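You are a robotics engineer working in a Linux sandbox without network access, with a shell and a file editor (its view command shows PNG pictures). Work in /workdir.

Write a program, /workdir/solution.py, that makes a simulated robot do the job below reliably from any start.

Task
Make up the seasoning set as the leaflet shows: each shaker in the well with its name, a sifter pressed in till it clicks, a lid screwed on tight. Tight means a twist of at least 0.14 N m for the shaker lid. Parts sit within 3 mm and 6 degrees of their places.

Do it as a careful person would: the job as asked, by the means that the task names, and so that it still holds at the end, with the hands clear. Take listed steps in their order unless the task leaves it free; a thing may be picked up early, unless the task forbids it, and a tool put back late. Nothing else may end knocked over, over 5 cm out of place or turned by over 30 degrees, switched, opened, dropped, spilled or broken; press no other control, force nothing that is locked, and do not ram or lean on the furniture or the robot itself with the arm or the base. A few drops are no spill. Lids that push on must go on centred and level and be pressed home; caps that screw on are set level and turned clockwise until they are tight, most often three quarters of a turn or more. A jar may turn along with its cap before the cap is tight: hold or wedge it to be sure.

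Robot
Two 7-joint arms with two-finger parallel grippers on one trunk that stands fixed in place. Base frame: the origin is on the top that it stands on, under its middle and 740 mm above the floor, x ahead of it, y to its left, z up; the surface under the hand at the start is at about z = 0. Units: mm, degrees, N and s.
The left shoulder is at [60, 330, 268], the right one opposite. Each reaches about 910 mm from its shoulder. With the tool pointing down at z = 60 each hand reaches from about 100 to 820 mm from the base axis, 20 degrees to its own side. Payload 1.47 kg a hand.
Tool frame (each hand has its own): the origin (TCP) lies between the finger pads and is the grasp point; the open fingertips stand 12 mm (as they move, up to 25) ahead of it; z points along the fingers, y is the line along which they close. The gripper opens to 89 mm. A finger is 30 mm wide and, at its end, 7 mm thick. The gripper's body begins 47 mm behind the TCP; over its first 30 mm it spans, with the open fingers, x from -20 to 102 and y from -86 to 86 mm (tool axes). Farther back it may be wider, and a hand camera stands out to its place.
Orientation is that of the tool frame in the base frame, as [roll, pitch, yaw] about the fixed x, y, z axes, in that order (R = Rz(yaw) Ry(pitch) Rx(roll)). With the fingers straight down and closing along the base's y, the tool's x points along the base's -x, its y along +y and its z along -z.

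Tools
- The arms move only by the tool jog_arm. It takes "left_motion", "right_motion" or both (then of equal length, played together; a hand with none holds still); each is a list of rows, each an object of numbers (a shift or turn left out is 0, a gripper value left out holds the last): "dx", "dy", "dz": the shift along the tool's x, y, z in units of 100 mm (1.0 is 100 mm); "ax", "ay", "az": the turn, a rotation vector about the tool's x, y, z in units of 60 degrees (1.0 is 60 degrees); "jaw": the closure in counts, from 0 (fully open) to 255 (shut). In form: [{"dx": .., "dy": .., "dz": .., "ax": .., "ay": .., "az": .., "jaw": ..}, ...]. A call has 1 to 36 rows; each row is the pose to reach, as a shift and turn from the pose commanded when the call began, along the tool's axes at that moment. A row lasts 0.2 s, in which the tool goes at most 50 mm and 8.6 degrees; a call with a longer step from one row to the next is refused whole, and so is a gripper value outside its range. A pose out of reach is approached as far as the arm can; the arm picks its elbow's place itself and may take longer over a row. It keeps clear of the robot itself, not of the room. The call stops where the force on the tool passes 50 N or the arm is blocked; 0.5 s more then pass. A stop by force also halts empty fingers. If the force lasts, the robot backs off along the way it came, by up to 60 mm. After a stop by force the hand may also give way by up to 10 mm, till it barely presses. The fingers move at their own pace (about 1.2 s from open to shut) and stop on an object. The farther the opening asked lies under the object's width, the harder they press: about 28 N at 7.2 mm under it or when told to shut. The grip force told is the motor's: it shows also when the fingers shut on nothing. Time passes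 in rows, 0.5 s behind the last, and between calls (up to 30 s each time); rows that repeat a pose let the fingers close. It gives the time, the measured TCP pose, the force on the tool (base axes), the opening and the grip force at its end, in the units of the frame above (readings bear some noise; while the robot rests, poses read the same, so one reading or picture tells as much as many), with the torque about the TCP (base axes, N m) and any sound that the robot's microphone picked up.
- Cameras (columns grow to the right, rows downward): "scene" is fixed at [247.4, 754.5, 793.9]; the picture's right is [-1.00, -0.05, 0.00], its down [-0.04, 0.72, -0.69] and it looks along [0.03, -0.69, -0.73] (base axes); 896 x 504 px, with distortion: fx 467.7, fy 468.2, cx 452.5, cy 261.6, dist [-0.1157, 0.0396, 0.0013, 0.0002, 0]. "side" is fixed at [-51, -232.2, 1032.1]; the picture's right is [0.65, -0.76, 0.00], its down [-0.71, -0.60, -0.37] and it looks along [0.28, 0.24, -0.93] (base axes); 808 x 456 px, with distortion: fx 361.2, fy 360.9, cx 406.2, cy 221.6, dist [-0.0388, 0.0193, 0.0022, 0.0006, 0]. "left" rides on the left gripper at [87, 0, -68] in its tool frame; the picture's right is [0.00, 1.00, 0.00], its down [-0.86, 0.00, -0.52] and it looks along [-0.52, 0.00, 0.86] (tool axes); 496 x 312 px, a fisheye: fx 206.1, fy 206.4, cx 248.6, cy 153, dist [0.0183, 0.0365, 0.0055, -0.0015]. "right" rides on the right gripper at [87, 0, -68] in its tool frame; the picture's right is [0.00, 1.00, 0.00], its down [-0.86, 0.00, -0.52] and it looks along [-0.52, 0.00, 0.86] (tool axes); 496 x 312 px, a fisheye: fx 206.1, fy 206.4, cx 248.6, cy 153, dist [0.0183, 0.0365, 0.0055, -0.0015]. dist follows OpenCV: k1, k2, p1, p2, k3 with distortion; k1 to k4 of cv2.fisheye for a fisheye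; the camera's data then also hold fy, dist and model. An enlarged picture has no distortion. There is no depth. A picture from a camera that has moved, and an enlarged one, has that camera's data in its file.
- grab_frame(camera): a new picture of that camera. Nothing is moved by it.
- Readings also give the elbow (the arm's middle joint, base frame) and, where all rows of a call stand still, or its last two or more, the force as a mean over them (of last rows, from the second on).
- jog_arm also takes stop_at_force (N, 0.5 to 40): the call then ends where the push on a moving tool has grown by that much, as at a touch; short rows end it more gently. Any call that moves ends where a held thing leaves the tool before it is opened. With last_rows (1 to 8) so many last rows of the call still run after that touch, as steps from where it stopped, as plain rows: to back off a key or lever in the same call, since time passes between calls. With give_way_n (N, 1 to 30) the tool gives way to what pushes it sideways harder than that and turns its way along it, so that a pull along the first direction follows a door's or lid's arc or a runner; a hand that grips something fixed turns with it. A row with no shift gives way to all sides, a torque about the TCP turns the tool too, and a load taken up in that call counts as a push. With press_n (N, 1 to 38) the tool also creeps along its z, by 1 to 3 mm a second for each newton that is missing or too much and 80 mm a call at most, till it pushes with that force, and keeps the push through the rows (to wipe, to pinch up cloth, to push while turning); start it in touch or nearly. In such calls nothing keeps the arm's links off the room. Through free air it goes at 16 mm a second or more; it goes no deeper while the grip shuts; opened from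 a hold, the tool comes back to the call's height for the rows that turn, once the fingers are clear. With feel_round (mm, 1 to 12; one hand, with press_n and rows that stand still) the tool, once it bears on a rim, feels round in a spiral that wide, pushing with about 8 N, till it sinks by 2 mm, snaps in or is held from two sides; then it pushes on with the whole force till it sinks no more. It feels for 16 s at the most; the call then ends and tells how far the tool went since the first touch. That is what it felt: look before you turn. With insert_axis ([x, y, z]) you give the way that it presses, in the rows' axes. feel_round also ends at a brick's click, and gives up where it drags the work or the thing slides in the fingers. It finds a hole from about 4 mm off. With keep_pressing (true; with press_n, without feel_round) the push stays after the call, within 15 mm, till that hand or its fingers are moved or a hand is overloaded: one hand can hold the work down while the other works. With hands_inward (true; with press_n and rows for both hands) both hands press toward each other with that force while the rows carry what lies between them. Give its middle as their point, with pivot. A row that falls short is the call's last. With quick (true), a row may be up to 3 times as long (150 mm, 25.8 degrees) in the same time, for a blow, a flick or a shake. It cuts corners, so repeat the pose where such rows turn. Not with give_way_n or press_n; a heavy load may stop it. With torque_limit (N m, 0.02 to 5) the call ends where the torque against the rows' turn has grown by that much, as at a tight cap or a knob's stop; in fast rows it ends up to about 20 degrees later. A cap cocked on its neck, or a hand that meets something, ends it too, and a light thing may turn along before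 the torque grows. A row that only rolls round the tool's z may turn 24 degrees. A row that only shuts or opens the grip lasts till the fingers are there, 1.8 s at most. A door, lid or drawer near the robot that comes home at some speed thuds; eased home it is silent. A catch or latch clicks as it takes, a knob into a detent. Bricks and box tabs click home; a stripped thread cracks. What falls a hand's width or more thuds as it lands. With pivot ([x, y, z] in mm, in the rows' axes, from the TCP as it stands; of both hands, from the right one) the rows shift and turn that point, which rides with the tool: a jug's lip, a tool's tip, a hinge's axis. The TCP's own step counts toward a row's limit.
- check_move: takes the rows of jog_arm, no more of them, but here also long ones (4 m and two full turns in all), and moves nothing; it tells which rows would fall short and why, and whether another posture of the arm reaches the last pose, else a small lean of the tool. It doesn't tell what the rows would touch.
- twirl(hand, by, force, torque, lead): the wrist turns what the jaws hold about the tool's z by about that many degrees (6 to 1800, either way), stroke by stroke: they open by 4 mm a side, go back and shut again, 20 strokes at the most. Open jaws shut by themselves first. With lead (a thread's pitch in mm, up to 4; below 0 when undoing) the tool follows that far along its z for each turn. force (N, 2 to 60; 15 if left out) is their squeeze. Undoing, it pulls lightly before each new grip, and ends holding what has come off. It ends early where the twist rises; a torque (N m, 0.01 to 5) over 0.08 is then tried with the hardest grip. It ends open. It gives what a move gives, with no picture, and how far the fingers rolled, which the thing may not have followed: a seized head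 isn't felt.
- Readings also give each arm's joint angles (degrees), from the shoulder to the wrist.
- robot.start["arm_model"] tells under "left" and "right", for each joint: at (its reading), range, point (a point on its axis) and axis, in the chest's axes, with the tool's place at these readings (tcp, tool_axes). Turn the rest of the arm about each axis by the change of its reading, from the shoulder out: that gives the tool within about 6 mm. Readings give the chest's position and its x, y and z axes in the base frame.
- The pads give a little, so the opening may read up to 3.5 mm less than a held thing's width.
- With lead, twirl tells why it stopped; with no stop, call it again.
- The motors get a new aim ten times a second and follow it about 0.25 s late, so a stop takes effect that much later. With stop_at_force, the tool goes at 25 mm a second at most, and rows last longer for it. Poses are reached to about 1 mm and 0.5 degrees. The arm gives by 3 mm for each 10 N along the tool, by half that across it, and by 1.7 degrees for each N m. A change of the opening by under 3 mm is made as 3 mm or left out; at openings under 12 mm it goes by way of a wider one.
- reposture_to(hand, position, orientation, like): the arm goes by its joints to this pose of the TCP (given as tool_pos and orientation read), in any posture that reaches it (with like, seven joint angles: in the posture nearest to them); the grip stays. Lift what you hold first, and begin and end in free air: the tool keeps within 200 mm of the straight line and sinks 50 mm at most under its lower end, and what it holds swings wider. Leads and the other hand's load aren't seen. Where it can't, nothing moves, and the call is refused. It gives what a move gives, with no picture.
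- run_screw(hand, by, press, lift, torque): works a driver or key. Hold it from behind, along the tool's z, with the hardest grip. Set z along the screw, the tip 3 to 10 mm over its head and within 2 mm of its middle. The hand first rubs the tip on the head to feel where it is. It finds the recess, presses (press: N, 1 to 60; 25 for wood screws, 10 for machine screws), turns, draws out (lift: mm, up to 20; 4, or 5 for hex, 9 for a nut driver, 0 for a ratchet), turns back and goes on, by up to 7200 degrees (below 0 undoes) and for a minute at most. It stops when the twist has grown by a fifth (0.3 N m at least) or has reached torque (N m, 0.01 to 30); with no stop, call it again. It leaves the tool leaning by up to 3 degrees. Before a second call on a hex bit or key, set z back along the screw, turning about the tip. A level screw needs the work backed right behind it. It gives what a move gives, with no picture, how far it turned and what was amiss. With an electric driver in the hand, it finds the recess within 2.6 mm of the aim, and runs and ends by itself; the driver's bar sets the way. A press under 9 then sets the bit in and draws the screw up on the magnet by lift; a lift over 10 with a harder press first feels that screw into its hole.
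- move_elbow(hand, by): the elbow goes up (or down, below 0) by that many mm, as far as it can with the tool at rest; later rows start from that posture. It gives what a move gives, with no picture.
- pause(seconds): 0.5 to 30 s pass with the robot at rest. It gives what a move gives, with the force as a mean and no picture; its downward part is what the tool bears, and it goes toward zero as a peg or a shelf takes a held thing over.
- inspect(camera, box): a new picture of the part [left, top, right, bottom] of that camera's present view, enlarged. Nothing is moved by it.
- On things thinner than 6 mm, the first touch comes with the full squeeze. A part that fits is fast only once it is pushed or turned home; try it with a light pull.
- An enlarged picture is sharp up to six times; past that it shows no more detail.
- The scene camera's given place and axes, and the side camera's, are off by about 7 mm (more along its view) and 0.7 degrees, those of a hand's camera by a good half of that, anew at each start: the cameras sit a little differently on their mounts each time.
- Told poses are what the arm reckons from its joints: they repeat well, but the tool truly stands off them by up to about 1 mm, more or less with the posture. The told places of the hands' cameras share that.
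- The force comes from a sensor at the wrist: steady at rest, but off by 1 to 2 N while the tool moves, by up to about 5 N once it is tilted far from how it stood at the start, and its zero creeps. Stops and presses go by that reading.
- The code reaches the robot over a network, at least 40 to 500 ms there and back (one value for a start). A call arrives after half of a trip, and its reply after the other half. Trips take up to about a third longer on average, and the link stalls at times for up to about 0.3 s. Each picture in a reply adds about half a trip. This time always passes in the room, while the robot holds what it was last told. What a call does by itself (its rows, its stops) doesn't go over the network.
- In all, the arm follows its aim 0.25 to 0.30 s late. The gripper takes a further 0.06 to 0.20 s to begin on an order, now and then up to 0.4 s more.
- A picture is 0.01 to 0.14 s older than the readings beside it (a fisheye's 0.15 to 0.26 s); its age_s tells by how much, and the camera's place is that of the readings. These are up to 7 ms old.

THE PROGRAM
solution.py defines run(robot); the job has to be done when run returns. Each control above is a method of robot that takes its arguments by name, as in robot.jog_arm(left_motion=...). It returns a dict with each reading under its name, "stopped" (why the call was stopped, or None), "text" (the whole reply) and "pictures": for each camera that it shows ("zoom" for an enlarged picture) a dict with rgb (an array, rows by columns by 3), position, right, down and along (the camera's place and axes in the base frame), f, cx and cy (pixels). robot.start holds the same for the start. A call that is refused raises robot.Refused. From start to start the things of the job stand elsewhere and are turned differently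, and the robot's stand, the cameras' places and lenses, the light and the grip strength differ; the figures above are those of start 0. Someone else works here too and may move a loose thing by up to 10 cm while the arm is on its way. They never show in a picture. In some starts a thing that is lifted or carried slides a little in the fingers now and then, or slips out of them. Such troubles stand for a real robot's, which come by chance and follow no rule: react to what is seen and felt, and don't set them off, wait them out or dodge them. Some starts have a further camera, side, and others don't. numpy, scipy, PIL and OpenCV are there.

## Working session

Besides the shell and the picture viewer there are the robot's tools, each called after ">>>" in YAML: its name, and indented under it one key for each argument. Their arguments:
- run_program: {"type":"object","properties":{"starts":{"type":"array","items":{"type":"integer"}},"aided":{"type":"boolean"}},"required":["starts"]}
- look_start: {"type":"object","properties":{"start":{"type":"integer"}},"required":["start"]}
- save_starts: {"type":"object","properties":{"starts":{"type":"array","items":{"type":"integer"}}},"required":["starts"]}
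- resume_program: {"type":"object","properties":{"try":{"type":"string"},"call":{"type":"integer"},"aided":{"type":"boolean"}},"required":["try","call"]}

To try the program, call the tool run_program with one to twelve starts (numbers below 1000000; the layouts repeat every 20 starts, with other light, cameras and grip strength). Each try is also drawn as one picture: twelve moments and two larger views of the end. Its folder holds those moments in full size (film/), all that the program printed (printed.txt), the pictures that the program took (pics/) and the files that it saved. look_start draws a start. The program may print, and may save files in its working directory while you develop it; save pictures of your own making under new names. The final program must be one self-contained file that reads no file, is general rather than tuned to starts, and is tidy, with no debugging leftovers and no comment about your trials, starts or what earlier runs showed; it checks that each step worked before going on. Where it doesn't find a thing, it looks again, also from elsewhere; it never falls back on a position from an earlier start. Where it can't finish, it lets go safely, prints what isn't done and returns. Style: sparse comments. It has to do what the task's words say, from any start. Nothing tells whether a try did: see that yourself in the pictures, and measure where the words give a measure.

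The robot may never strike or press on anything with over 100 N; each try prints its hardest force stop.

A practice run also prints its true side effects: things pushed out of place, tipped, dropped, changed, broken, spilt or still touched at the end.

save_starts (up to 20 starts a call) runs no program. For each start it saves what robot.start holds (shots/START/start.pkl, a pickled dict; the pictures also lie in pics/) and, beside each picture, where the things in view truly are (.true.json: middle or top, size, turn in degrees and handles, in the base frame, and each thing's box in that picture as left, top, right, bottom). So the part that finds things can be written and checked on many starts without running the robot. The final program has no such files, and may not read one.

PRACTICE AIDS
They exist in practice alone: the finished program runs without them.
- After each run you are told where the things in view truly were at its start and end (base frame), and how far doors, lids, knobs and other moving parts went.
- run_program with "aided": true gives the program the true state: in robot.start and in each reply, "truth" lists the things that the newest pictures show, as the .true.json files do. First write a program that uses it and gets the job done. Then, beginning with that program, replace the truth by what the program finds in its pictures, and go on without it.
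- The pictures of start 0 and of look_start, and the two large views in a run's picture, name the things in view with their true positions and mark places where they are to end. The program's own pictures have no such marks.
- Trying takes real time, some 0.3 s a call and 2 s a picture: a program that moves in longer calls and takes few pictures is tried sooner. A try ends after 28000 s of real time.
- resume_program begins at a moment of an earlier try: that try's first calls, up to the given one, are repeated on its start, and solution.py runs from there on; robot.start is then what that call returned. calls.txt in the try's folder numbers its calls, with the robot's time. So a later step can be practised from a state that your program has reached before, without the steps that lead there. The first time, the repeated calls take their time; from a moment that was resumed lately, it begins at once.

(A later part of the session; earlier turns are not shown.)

```bash
cd /workdir && ls -la . dev runs && nproc && free -g
```

```text
.:
total 48
drwxr-xr-x  7 agent agent  4096 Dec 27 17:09 .
drwxr-xr-x 22 root  root   4096 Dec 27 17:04 ..
drwxr-xr-x  2 agent agent  4096 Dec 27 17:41 dev
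drwxr-xr-x  2 agent agent  4096 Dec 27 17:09 pics
drwxr-xr-x  7 agent agent  4096 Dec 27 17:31 runs
drwxr-xr-x 22 agent agent  4096 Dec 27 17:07 shots
-rw-r--r--  1 agent agent 19780 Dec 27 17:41 solution.py
drwxr-xr-x  3 agent agent  4096 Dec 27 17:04 start0

dev:
total 64
drwxr-xr-x 2 agent agent  4096 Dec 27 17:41 .
drwxr-xr-x 7 agent agent  4096 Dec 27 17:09 ..
-rw-r--r-- 1 agent agent  4051 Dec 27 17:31 base.py
-rw-r--r-- 1 agent agent  2853 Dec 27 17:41 collect.py
-rw-r--r-- 1 agent agent  1503 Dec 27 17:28 exp.py
-rw-r--r-- 1 agent agent  1277 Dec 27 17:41 fake.py
-rw-r--r-- 1 agent agent  2678 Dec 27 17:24 kin.py
-rw-r--r-- 1 agent agent   618 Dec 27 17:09 mont.py
-rw-r--r-- 1 agent agent  5086 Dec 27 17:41 p0_geom.py
-rw-r--r-- 1 agent agent 10768 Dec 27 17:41 p1_arm.py
-rw-r--r-- 1 agent agent  1073 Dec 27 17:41 p2_view.py
-rw-r--r-- 1 agent agent  1255 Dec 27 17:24 t1.py

runs:
total 28
drwxr-xr-x 7 agent agent 4096 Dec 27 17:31 .
drwxr-xr-x 7 agent agent 4096 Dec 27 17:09 ..
drwxr-xr-x 4 agent agent 4096 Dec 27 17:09 002_start12
drwxr-xr-x 4 agent agent 4096 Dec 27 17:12 003_start2
drwxr-xr-x 4 agent agent 4096 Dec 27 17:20 004_start0
drwxr-xr-x 4 agent agent 4096 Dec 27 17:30 005_start3
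drwxr-xr-x 4 agent agent 4096 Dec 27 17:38 006_start18
2
               total        used        free      shared  buff/cache   available
Mem:               3           0           3           0           0           3
Swap:              0           0           0
```

```bash
cd /workdir && cat dev/p0_geom.py dev/p1_arm.py dev/p2_view.py dev/collect.py
```

```text
"""Makes up the seasoning set: shakers into their wells, sifters pressed in, lids screwed on."""
import itertools

import cv2
import numpy as np
from scipy.spatial.transform import Rotation

UP = np.array([0.0, 0.0, 1.0])
SPICES = ('garlic', 'paprika', 'basil', 'pepper')

# Sizes in mm. A thing's frame has its origin in the middle and z along its axis.
SIZE = {'shaker': (42, 42, 72), 'sifter': (34, 34, 11), 'lid': (42, 42, 20), 'block': (304, 96, 30),
        'leaflet': (420, 4, 297)}
WELL_X, WELL_Y, WELL_WIDTH, WELL_FLOOR = (-112.5, -37.5, 37.5, 112.5), 12.0, 44.0, 10.0
BOARD_TOP = 10.0
LEAFLET_LEAN = 27.0
NECK_TOP = WELL_FLOOR + 72
SIFTER_TOP = NECK_TOP + 4
LID_TOP = NECK_TOP + 8
THREAD_PITCH, LID_TORQUE = 4.0, 0.25

CAMERA_AT = np.array([87.0, 0.0, -68.0])
CAMERA_AXES = np.array([[0, 1, 0], [-0.8557, 0, -0.5175], [-0.5175, 0, 0.8557]])
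OPEN = 89.0


class Trouble(Exception):
    """A step did not work out."""


# ---------------------------------------------------------------- geometry

def rv(degrees):
    return Rotation.from_rotvec(degrees, degrees=True).as_matrix()


def rotvec(R):
    return Rotation.from_matrix(R).as_rotvec(degrees=True)


def ry(a):
    c, s = np.cos(a), np.sin(a)
    o = np.zeros_like(c)
    return np.stack([c, o, s, o, o + 1, o, -s, o, c], -1).reshape(np.shape(c) + (3, 3))


def rz(a):
    c, s = np.cos(a), np.sin(a)
    o = np.zeros_like(c)
    return np.stack([c, -s, o, s, c, o, o, o, o + 1], -1).reshape(np.shape(c) + (3, 3))


def yawed(degrees):
    return rz(np.radians(degrees))


def wrap(angle, period=360):
    return (angle + period / 2) % period - period / 2


def unit(v):
    return v / (np.linalg.norm(v, axis=-1, keepdims=True) + 1e-12)


def bearing(v):
    return np.degrees(np.arctan2(v[1], v[0]))


def at_height(p, z):
    return np.array([p[0], p[1], z], float)


def lean_of(axis):
    """The rotation vector that takes the vertical to an axis."""
    across = np.cross(UP, axis)
    return unit(across) * np.degrees(np.arctan2(np.linalg.norm(across), axis[2]))


def facing(heading, pitch=0.0):
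    """Fingers down, the camera's side toward heading; pitch swings the fingers to that side."""
    return yawed(heading) @ np.diag([1.0, -1, -1]) @ ry(np.radians(pitch))


def heading_and_lean(R):
    lean = lean_of(-R[:, 2])
    return bearing(rv(-lean) @ R[:, 0]), lean


def lattice(low, high, step):
    """Points on the faces of a box."""
    ticks = [np.linspace(a, b, int(np.ceil(abs(b - a) / step)) + 1) for a, b in zip(low, high)]
    points = np.stack(np.meshgrid(*ticks, indexing='ij'), -1).reshape(-1, 3)
    return points[(np.isclose(points, low) | np.isclose(points, high)).any(1)]


class Thing:
    def __init__(self, kind, p, R=np.eye(3), size=None, name=None):
        self.kind, self.name = kind, name or kind
        self.p, self.R = np.array(p, float), np.array(R, float)
        self.half = np.array(SIZE[kind] if size is None else size, float) / 2

    def moved(self, p, R=None):
        return Thing(self.kind, p, self.R if R is None else R, 2 * self.half, self.name)

    def place(self, points):
        return np.asarray(points, float) @ self.R.T + self.p

    @property
    def tilt(self):
        return np.degrees(np.arccos(np.clip(self.R[2, 2], -1, 1)))

    @property
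    def yaw(self):
        return bearing(self.R[:, 0])

    def distance(self, points):
        """Signed distance of points from the thing."""
        local = (points - self.p) @ self.R
        if self.kind in ('sifter', 'lid', 'post'):
            return box_distance(np.stack([np.hypot(local[..., 0], local[..., 1]), local[..., 2]], -1), self.half[1:])
        return box_distance(local, self.half)


def box_distance(local, half):
    out = np.abs(local) - half
    return np.linalg.norm(np.maximum(out, 0), axis=-1) + np.minimum(out.max(-1), 0)


def tip_reach(width):
    """How far the fingertips stand ahead of the TCP: the fingers swing on 55 mm links."""
    return np.sqrt(55 ** 2 - (width / 2 - 9) ** 2) - 30


def finger_boxes(width):
    y, z = width / 2, tip_reach(width)
    boxes = [((-15, y, z - 9), (15, y + 7, z)), ((-15, y, z - 42), (15, y + 13.5, z - 9)),
             ((-15, y, z - 58), (15, y + 22, z - 42)), ((-15, y, z - 90), (15, y + 43, z - 58))]
    return boxes + [((a[0], -b[1], a[2]), (b[0], -a[1], b[2])) for a, b in boxes]


HAND_BODY = np.vstack([lattice(*box, 22) for box in (
    ((-22, -52, -77), (22, 52, -47)), ((-42, -55, -150), (42, 55, -77)), ((-68, -25, -170), (-42, 25, -95)),
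    ((66, -20, -92), (104, 20, -47)), ((42, -10, -125), (66, 10, -75)), ((-48, -48, -290), (48, 48, -150)))])


def finger_points(width):
    return np.vstack([lattice(*box, 8 if box[1][2] > 0 else 16) for box in finger_boxes(width)])


def gap(points, obstacles):
    """The least distance of some points from a list of things."""
    low, high = points.min(0), points.max(0)
    near = [t for t in obstacles
            if np.linalg.norm(np.maximum(np.maximum(low - t.p, t.p - high), 0)) < np.linalg.norm(t.half) + 40]
    return min([40.0] + [t.distance(points).min() for t in near])


# ---------------------------------------------------------------- arms

class Chain:
    """Closed-form kinematics of one arm, from the model that the robot tells."""

    def __init__(self, model, chest):
        points = np.array(model['point'] + [model['tcp']], float)
        axes = np.array(model['axis'], float)
        for j, angle in enumerate(model['at']):
            back = rv(-angle * axes[j] / np.linalg.norm(axes[j]))
            points[j + 1:] = (points[j + 1:] - points[j]) @ back.T + points[j]
            axes[j + 1:] = axes[j + 1:] @ back.T
        self.sign = np.sign(axes[:, 1] + axes[:, 2])
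        self.limits = np.array(model['range'], float)
        self.shoulder = points[0] + chest
        self.upper, self.fore, self.hand = np.diff(points[[0, 3, 5, 7]], axis=0) * [1, 0, 1]

    def postures(self, p, R):
        """All postures (degrees) that reach a pose, with the points that outline their elbows."""
        q7 = np.radians(np.arange(-174.0, 175, 2))
        R6 = R @ np.diag([-1.0, -1, 1]) @ rz(-q7)
        reach = p - R6 @ self.hand - self.shoulder
        a, b = np.linalg.norm(self.upper), np.linalg.norm(self.fore)
        with np.errstate(invalid='ignore'):
            bend = np.arccos(((reach ** 2).sum(1) - a * a - b * b) / (2 * a * b))
            q4 = bend + np.arctan2(*self.upper[::2]) - np.arctan2(*self.fore[::2])
            v = ry(-q4) @ self.upper + self.fore
            u = np.einsum('nji,nj->ni', R6, reach)
            q5 = np.arcsin(-u[:, 1] / v[:, 0])
        q4, q7, u, v, R6 = (np.concatenate([x, x]) for x in (q4, q7, u, v, R6))
        q5 = np.r_[q5, np.pi - q5]
        q6 = np.arctan2(v[:, 0] * np.cos(q5), v[:, 2]) - np.arctan2(u[:, 0], u[:, 2])
        R4 = R6 @ ry(-q6) @ rz(-q5)
        R3 = R4 @ ry(-q4)
        q1 = np.arctan2(R3[:, 1, 2], R3[:, 0, 2])
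        q2 = np.arccos(np.clip(R3[:, 2, 2], -1, 1))
        q3 = np.arctan2(R3[:, 2, 1], -R3[:, 2, 0])
        q = np.degrees(np.c_[q1, q2, q3, q4, q5, q6, q7])
        q = np.r_[q, q * [1, -1, 1, 1, 1, 1, 1] + [180, 0, 180, 0, 0, 0, 0]] * self.sign
        q[:, [0, 2, 4, 5]] = wrap(q[:, [0, 2, 4, 5]])
        elbow = self.shoulder + R3 @ self.upper
        outline = np.stack([elbow, elbow - R3[:, :, 0] * self.upper[0], elbow + R4[:, :, 0] * self.fore[0]], 1)
        outline = np.r_[outline, outline]
        ok = ((q > self.limits[:, 0]) & (q < self.limits[:, 1])).all(1)
        return q[ok], outline[ok]

    def rated(self, p, R):
        """Postures for a pose and their costs: elbow up and clear of the side wall, joints off their ends."""
        q, outline = self.postures(p, R)
        margin = np.minimum(q - self.limits[:, 0], self.limits[:, 1] - q)
        margin[:, 3] = 2 * np.minimum(q[:, 3] - 30, margin[:, 3])
        sideways = np.abs((outline[:, 0] - self.shoulder) @ unit(np.cross(UP, p - self.shoulder)))
        outward = -outline[:, :, 1].min(1) - 330
        cost = ((np.clip(30 - margin, 0, None) ** 2).sum(1) / 100 + (sideways / 130) ** 2
                + (q[:, 2] / 120) ** 2 + (q[:, 4] / 120) ** 2 + (np.clip(outward - 45, 0, None) / 15) ** 2)
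        ok = (outline[:, 0, 2] > 290) & (outward < 85) & (margin.min(1) > 4)
        return q[ok], cost[ok]

    def strain(self, p, R):
        return min(self.rated(p, R)[1], default=np.inf)

    def follow(self, poses, start=None):
        """The cheapest smooth run of postures through some poses, and its cost."""
        layers = [] if start is None else [(np.array([start]), np.zeros(1), None)]
        for p, R in poses:
            q, cost = self.rated(p, R)
            if not len(q):
                return None, np.inf
            came = None
            if layers:
                before, spent, _ = layers[-1]
                change = q[:, None] - before
                total = spent + (change ** 2) @ [0.3, 1, 0.3, 1, 1, 1, 0.2] / 40 ** 2
                total += ((change[..., 0] + change[..., 2]) / 40) ** 2
                came = total.argmin(1)
                cost = cost + total.min(1)
            layers.append((q, cost, came))
        index, run = layers[-1][1].argmin(), []
        for q, _, came in layers[::-1][:len(poses)]:
            run.append(q[index])
            index = came[index] if came is not None else 0
        return run[::-1], layers[-1][1].min()


class Arm:
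    def __init__(self, robot, side, readings):
        self.robot, self.side, self.readings = robot, side, readings
        self.chain = Chain(robot.start['arm_model'][side], np.array(robot.start['chest position']))
        self.lens = robot.start['pictures'][side]
        self.mount = np.zeros(6)
        self.gain = np.ones(3)
        self.load = None

    @property
    def p(self):
        return np.array(self.readings[self.side + '_tool_pos'], float)

    @property
    def R(self):
        return Rotation.from_euler('xyz', self.readings[self.side + '_orientation'], degrees=True).as_matrix()

    @property
    def joints(self):
        return np.array(self.readings[self.side + '_joint angles'], float)

    @property
    def width(self):
        return self.readings[self.side + '_gripper_width']

    @property
    def force(self):
        return np.array(self.readings[self.side + '_wrist_force'], float)

    def call(self, control, **arguments):
        try:
            reply = getattr(self.robot, control)(**arguments)
        except self.robot.Refused as refusal:
            raise Trouble(f'{control} was refused: {refusal}')
        self.readings.update(reply)
        return reply

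    def rows(self, p, R, step):
        shift, turn = self.R.T @ (p - self.p), rotvec(self.R.T @ R)
        count = int(np.clip(np.ceil(max(np.linalg.norm(shift) / step, np.linalg.norm(turn) / 6)), 1, 36))
        whole = np.r_[shift / 100, turn / 60]
        return [dict(zip(('dx', 'dy', 'dz', 'ax', 'ay', 'az'), (whole * (i + 1) / count).tolist()))
                for i in range(count)]

    def jog(self, rows, **options):
        return self.call('jog_arm', **{self.side + '_motion': rows}, **options)

    def line(self, p, R=None, step=30.0, **options):
        return self.jog(self.rows(p, self.R if R is None else R, step), **options)

    def grip(self, width):
        return self.jog([{'jaw': float(np.clip(255 * (1 - width / OPEN), 0, 255))}])

    def rest(self):
        return self.call('pause', seconds=0.5)

    def shape(self):
        points = [HAND_BODY, finger_points(self.width)]
        if self.load is not None:
            points.append(self.load.place(lattice(-self.load.half, self.load.half, 14)))
        return np.vstack(points)

    def route(self, p, R, height, arc):
        """Poses from here to a goal: up, across at a height (straight, or round the shoulder), down."""
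        shoulder = self.chain.shoulder
        (a0, lean0), (a1, lean1) = heading_and_lean(self.R), heading_and_lean(R)
        out0, out1 = (self.p - shoulder)[:2], (p - shoulder)[:2]
        b0, b1 = bearing(out0), bearing(out1)
        q1, cost = self.chain.rated(p, R)
        guess0, guess1 = (b - self.chain.sign[6] * q[6] for b, q in ((b0, self.joints), (b1, q1[cost.argmin()])))
        a0, a1 = guess0 + wrap(a0 - guess0), guess1 + wrap(a1 - guess1)
        z0, z1 = max(height, self.p[2]), max(height, p[2])
        count = int(np.ceil(max(np.linalg.norm(out1 - out0) / 130, abs(b1 - b0) / 25, abs(a1 - a0) / 100,
                                np.linalg.norm(lean1 - lean0) / 20, abs(z1 - z0) / 130, 1)))
        poses = [(at_height(self.p, z0), self.R)] if z0 > self.p[2] + 3 else []
        for t in np.arange(1, count + 1) / count:
            out = out0 + t * (out1 - out0)
            if arc:
                radius = (1 - t) * np.linalg.norm(out0) + t * np.linalg.norm(out1)
                out = yawed(b0 + t * (b1 - b0))[:2, 0] * radius
            poses.append((at_height(shoulder[:2] + out, z0 + t * (z1 - z0)),
                          rv(lean0 + t * (lean1 - lean0)) @ facing(a0 + t * (a1 - a0))))
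        return poses + [(p, R)] * int(z1 > p[2])

    def route_gap(self, poses, obstacles):
        shape, least = self.shape(), np.inf
        for (p0, R0), (p1, R1) in zip([(self.p, self.R)] + poses, poses):
            turn = rotvec(R0.T @ R1)
            if np.linalg.norm((p1 - p0)[:2]) > 3 or np.linalg.norm(turn) > 3:
                for t in np.linspace(0, 1, 6):
                    least = min(least, gap(shape @ (R0 @ rv(t * turn)).T + p0 + t * (p1 - p0), obstacles))
        return least

    def travel(self, p, R, obstacles, onward=()):
        """Goes to a pose through free air, arriving in a posture that suits the poses to follow."""
        p = np.array(p, float)
        if self.chain.strain(p, R) == np.inf:
            raise Trouble(f'the {self.side} arm cannot reach {p.round()}')
        lowest, best = min(self.p[2], p[2]), (np.inf, None, None)
        for height in [lowest] + [z for z in (140, 175, 220, 270, 330) if z > lowest + 10]:
            for arc in (True, False):
                poses = self.route(p, R, height, arc)
                run, cost = self.chain.follow(poses + list(onward), self.joints)
                if run is not None and self.route_gap(poses, obstacles) > 16:
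                    best = min(best, (cost / len(run) + height / 30, poses, run), key=lambda b: b[0])
            if best[0] < (height + 35) / 30 + 1:
                break
        if best[1] is None:
            raise Trouble(f'the {self.side} arm finds no way to {p.round()}')
        for (point, frame), q in zip(*best[1:]):
            angles = Rotation.from_matrix(frame).as_euler('xyz', degrees=True)
            reply = self.call('reposture_to', hand=self.side, position=point.tolist(),
                              orientation=angles.tolist(), like=q.tolist())
            if reply['stopped']:
                raise Trouble(reply['stopped'])

    def picture(self, target=None, radius=None, box=None):
        """An enlarged picture of a box in the camera's view, or of the surroundings of a point."""
        if box is None:
            axes = CAMERA_AXES @ self.R.T
            whole = View(dict(self.lens, position=self.p + self.R @ CAMERA_AT,
                              right=axes[0], down=axes[1], along=axes[2]), self)
            corners = whole.project(target + radius * unit(lattice((-1, -1, -1), (1, 1, 1), 1)))
            middle = (corners.min(0) + corners.max(0)) / 2
            half = np.maximum(np.ptp(corners, axis=0) / 2, 30)
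            box = np.clip(np.r_[middle - half, middle + half], 0, np.tile(self.lens['rgb'].shape[1::-1], 2))
            if min(box[2:] - box[:2]) < 20:
                raise Trouble('the place is out of the camera\'s view')
        reply = self.call('inspect', camera=self.side, box=[int(v) for v in box])
        return View(reply['pictures']['zoom'], self)


# ---------------------------------------------------------------- pictures

class View:
    """A hand camera's picture; its pose follows the arm's present estimate of the camera's mount."""

    def __init__(self, picture, arm):
        self.picture, self.arm, self.width = picture, arm, arm.width
        self.told = np.array([picture['right'], picture['down'], picture['along']], float)

    @property
    def position(self):
        return self.picture['position'] + self.arm.mount[:3] @ self.told

    def project(self, points):
        pic = self.picture
        local = (points - self.position) @ (rv(self.arm.mount[3:]) @ self.told).T
        if pic.get('model') == 'fisheye':
            off = np.hypot(local[..., :1], local[..., 1:2]) + 1e-9
            angle = np.arctan2(off, local[..., 2:])
            flat = local[..., :2] / off * angle * np.polyval(np.r_[pic['dist'][::-1], 1], angle ** 2)
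        else:
            flat = local[..., :2] / np.maximum(local[..., 2:], 1.0)
        return flat * [pic['f'], pic.get('fy', pic['f'])] + [pic['cx'], pic['cy']]


import pickle
def truth_things(th):
    out = []
    for t in th:
        n = t['name']
        if 'leaflet' in n:
            R = yawed(t['yaw']); out.append(Thing('leaflet', np.array(t['centre']) + R @ [0, -96.5+67, 0], R @ rv([-27,0,0])))
        else:
            out.append(Thing('x', t['centre'], yawed(t['yaw']), size=np.array(t['size']) if t['tilt'] < 5 else (72,72,60)))
    return out
def run(robot):
    readings = dict(robot.start)
    arms = {s: Arm(robot, s, readings) for s in ('left','right')}; L, Rr = arms['left'], arms['right']
    th = robot.start['truth']; obs = truth_things(th); log = []
    def shot(arm, tag, **kw):
        v = arm.picture(**kw); log.append(dict(tag=tag, side=arm.side, picture=v.picture, width=v.width, truth=readings.get('truth'), p=arm.p, R=arm.R))
    def go(arm, p, R):
        try: arm.travel(p, R, obs); arm.rest(); return True
        except Trouble as e: print('trouble', e); return False
    def survey(arm, stations):
        for x, y, z, a in stations:
            if go(arm, [x,y,z], facing(a)):
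                for box in ([90,0,270,200],[226,0,406,200]): shot(arm, 'survey', box=box)
    blk = [t for t in th if t['name']=='seasoning block'][0]; c = np.array(blk['centre'])*[1,1,0]+[0,0,30]
    def hover(arm, tgt, a, dist, tag, radius, pitch=0):
        R = facing(a, pitch); p = tgt - R@CAMERA_AXES[2]*dist - R@CAMERA_AT
        if go(arm, p, R): shot(arm, tag, target=tgt, radius=radius)
    go(Rr, [440,-300,300], facing(20))
    survey(L, [(330,150,300,-90),(420,130,300,0),(420,350,300,0),(400,580,300,55),(230,620,300,120)])
    for a, d in ((90,330),(0,330),(-90,330),(-130,220),(50,220)): hover(L, c, a, d, 'block', 165 if d>300 else 100)
    for t in th:
        if t['name'].endswith(' shaker'):
            tgt = np.array(t['centre'],float); a = bearing(tgt-L.chain.shoulder)
            hover(L, tgt, a-60, 230, t['name'], 60); hover(L, tgt, a+60, 230, t['name'], 60)
    for t in th:
        tgt = np.array(t['centre'],float)
        if t['name'] in ('sifter','shaker lid') and np.hypot(*(tgt-Rr.chain.shoulder)[:2]) < 240:
            hover(L, tgt, -10, 230, t['name'], 40); hover(L, tgt, 50, 200, t['name'], 40)
    go(L, [330,560,300], facing(30))
    survey(Rr, [(420,-290,300,0),(400,-80,300,0),(330,20,300,80),(330,-150,220,10)])
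    for a, d in ((0,330),(90,330),(180,330),(-40,220),(140,220)): hover(Rr, c, a, d, 'block', 165 if d>300 else 100)
    for t in th:
        tgt = np.array(t['centre'],float); a = bearing(tgt-Rr.chain.shoulder)
        if t['name'] in ('sifter','shaker lid') and np.hypot(*(tgt-Rr.chain.shoulder)[:2]) >= 240:
            hover(Rr, tgt, a-45, 230, t['name'], 40); hover(Rr, tgt, a+45, 200, t['name'], 40)
    pickle.dump(dict(log=log, truth=th, start={k:v for k,v in robot.start.items()}), open('data.pkl','wb'))
    print(len(log), 'pictures')
```

>>> run_program:
  starts: [0,13]
  aided: true

```text
start 0: the program ran to its end; ended at 251 s after 185 calls; force stops 0; side effects: none; picture: runs/007_start0/film.png
truly, at the start (base frame, mm): seasoning block middle [307.0, 78.0, 15.0], turned -95.0 degrees; garlic shaker middle [321.0, 443.0, 46.0], turned -81.0 degrees; paprika shaker middle [258.0, 425.0, 46.0], turned 78.0 degrees; basil shaker middle [447.0, 426.0, 21.0], turned 38.0 degrees; pepper shaker middle [262.0, 288.0, 46.0], turned 1.0 degrees; sifter middle [253.0, -143.0, 16.0], turned 90.0 degrees; sifter middle [126.0, -240.0, 6.0], turned 17.0 degrees; sifter middle [353.0, -119.0, 16.0], turned 60.0 degrees; sifter middle [313.0, -207.0, 16.0], turned 110.0 degrees; shaker lid middle [220.0, -321.0, 16.0], turned -10.0 degrees; shaker lid middle [298.0, -274.0, 20.0], turned 167.0 degrees; shaker lid middle [428.0, -275.0, 20.0], turned 159.0 degrees; shaker lid middle [424.0, -142.0, 20.0], turned -61.0 degrees; seasoning set leaflet middle [562.0, 199.0, 133.0], turned -90.0 degrees; lid board middle [325.0, -215.0, 5.0], turned -90.0 degrees; shaker board middle [310.0, 374.0, 5.0], turned -87.0 degrees
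truly, at the end (base frame, mm): seasoning block middle [307.0, 78.0, 15.0], turned -95.0 degrees; garlic shaker middle [321.0, 443.0, 46.0], turned -81.0 degrees; paprika shaker middle [258.0, 425.0, 46.0], turned 78.0 degrees; basil shaker middle [447.0, 426.0, 21.0], turned 38.0 degrees; pepper shaker middle [262.0, 288.0, 46.0], turned 1.0 degrees; sifter middle [253.0, -143.0, 16.0], turned 90.0 degrees; sifter middle [126.0, -240.0, 6.0], turned 17.0 degrees; sifter middle [353.0, -119.0, 16.0], turned 60.0 degrees; sifter middle [313.0, -207.0, 16.0], turned 110.0 degrees; shaker lid middle [220.0, -321.0, 16.0], turned -10.0 degrees; shaker lid middle [298.0, -274.0, 20.0], turned 167.0 degrees; shaker lid middle [428.0, -275.0, 20.0], turned 159.0 degrees; shaker lid middle [424.0, -142.0, 20.0], turned -61.0 degrees; lid board middle [325.0, -215.0, 5.0], turned -90.0 degrees; shaker board middle [310.0, 374.0, 5.0], turned -87.0 degrees; seasoning set leaflet middle [562.0, 199.0, 133.0], turned -90.0 degrees
52 pictures

start 13: the program ran to its end; ended at 203 s after 182 calls; force stops 0; side effects: none; picture: runs/007_start13/film.png
truly, at the start (base frame, mm): seasoning block middle [259.0, 155.0, 15.0], turned -93.0 degrees; garlic shaker middle [417.0, 511.0, 21.0], turned 93.0 degrees; paprika shaker middle [203.0, 575.0, 21.0], turned 0.0 degrees; basil shaker middle [299.0, 354.0, 46.0], turned 113.0 degrees; pepper shaker middle [259.0, 464.0, 46.0], turned -101.0 degrees; sifter middle [80.0, 10.0, 6.0], turned -82.0 degrees; sifter middle [203.0, -165.0, 16.0], turned 90.0 degrees; sifter middle [292.0, -78.0, 16.0], turned -77.0 degrees; sifter middle [285.0, -142.0, 16.0], turned -134.0 degrees; shaker lid middle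 [169.0, -241.0, 20.0], turned -156.0 degrees; shaker lid middle [271.0, -254.0, 20.0], turned 161.0 degrees; shaker lid middle [378.0, -80.0, 20.0], turned 80.0 degrees; shaker lid middle [362.0, -214.0, 20.0], turned 100.0 degrees; seasoning set leaflet middle [513.0, 228.0, 133.0], turned -83.0 degrees; lid board middle [275.0, -165.0, 5.0], turned -90.0 degrees; basil plant middle [575.0, -461.0, 125.0], turned -90.0 degrees
truly, at the end (base frame, mm): seasoning block middle [259.0, 155.0, 15.0], turned -93.0 degrees; garlic shaker middle [417.0, 511.0, 21.0], turned 93.0 degrees; paprika shaker middle [203.0, 575.0, 21.0], turned 0.0 degrees; basil shaker middle [299.0, 354.0, 46.0], turned 113.0 degrees; pepper shaker middle [259.0, 464.0, 46.0], turned -101.0 degrees; sifter middle [80.0, 10.0, 6.0], turned -82.0 degrees; sifter middle [203.0, -165.0, 16.0], turned 90.0 degrees; sifter middle [292.0, -78.0, 16.0], turned -77.0 degrees; sifter middle [285.0, -142.0, 16.0], turned -134.0 degrees; shaker lid middle [169.0, -241.0, 20.0], turned -156.0 degrees; shaker lid middle [271.0, -254.0, 20.0], turned 161.0 degrees; shaker lid middle [378.0, -80.0, 20.0], turned 80.0 degrees; shaker lid middle [362.0, -214.0, 20.0], turned 100.0 degrees; lid board middle [275.0, -165.0, 5.0], turned -90.0 degrees; shaker board middle [270.0, 430.0, 5.0], turned -90.0 degrees; basil plant middle [575.0, -461.0, 125.0], turned -90.0 degrees
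trouble reposture_to was refused: it found no way there; nothing moved
51 pictures
```

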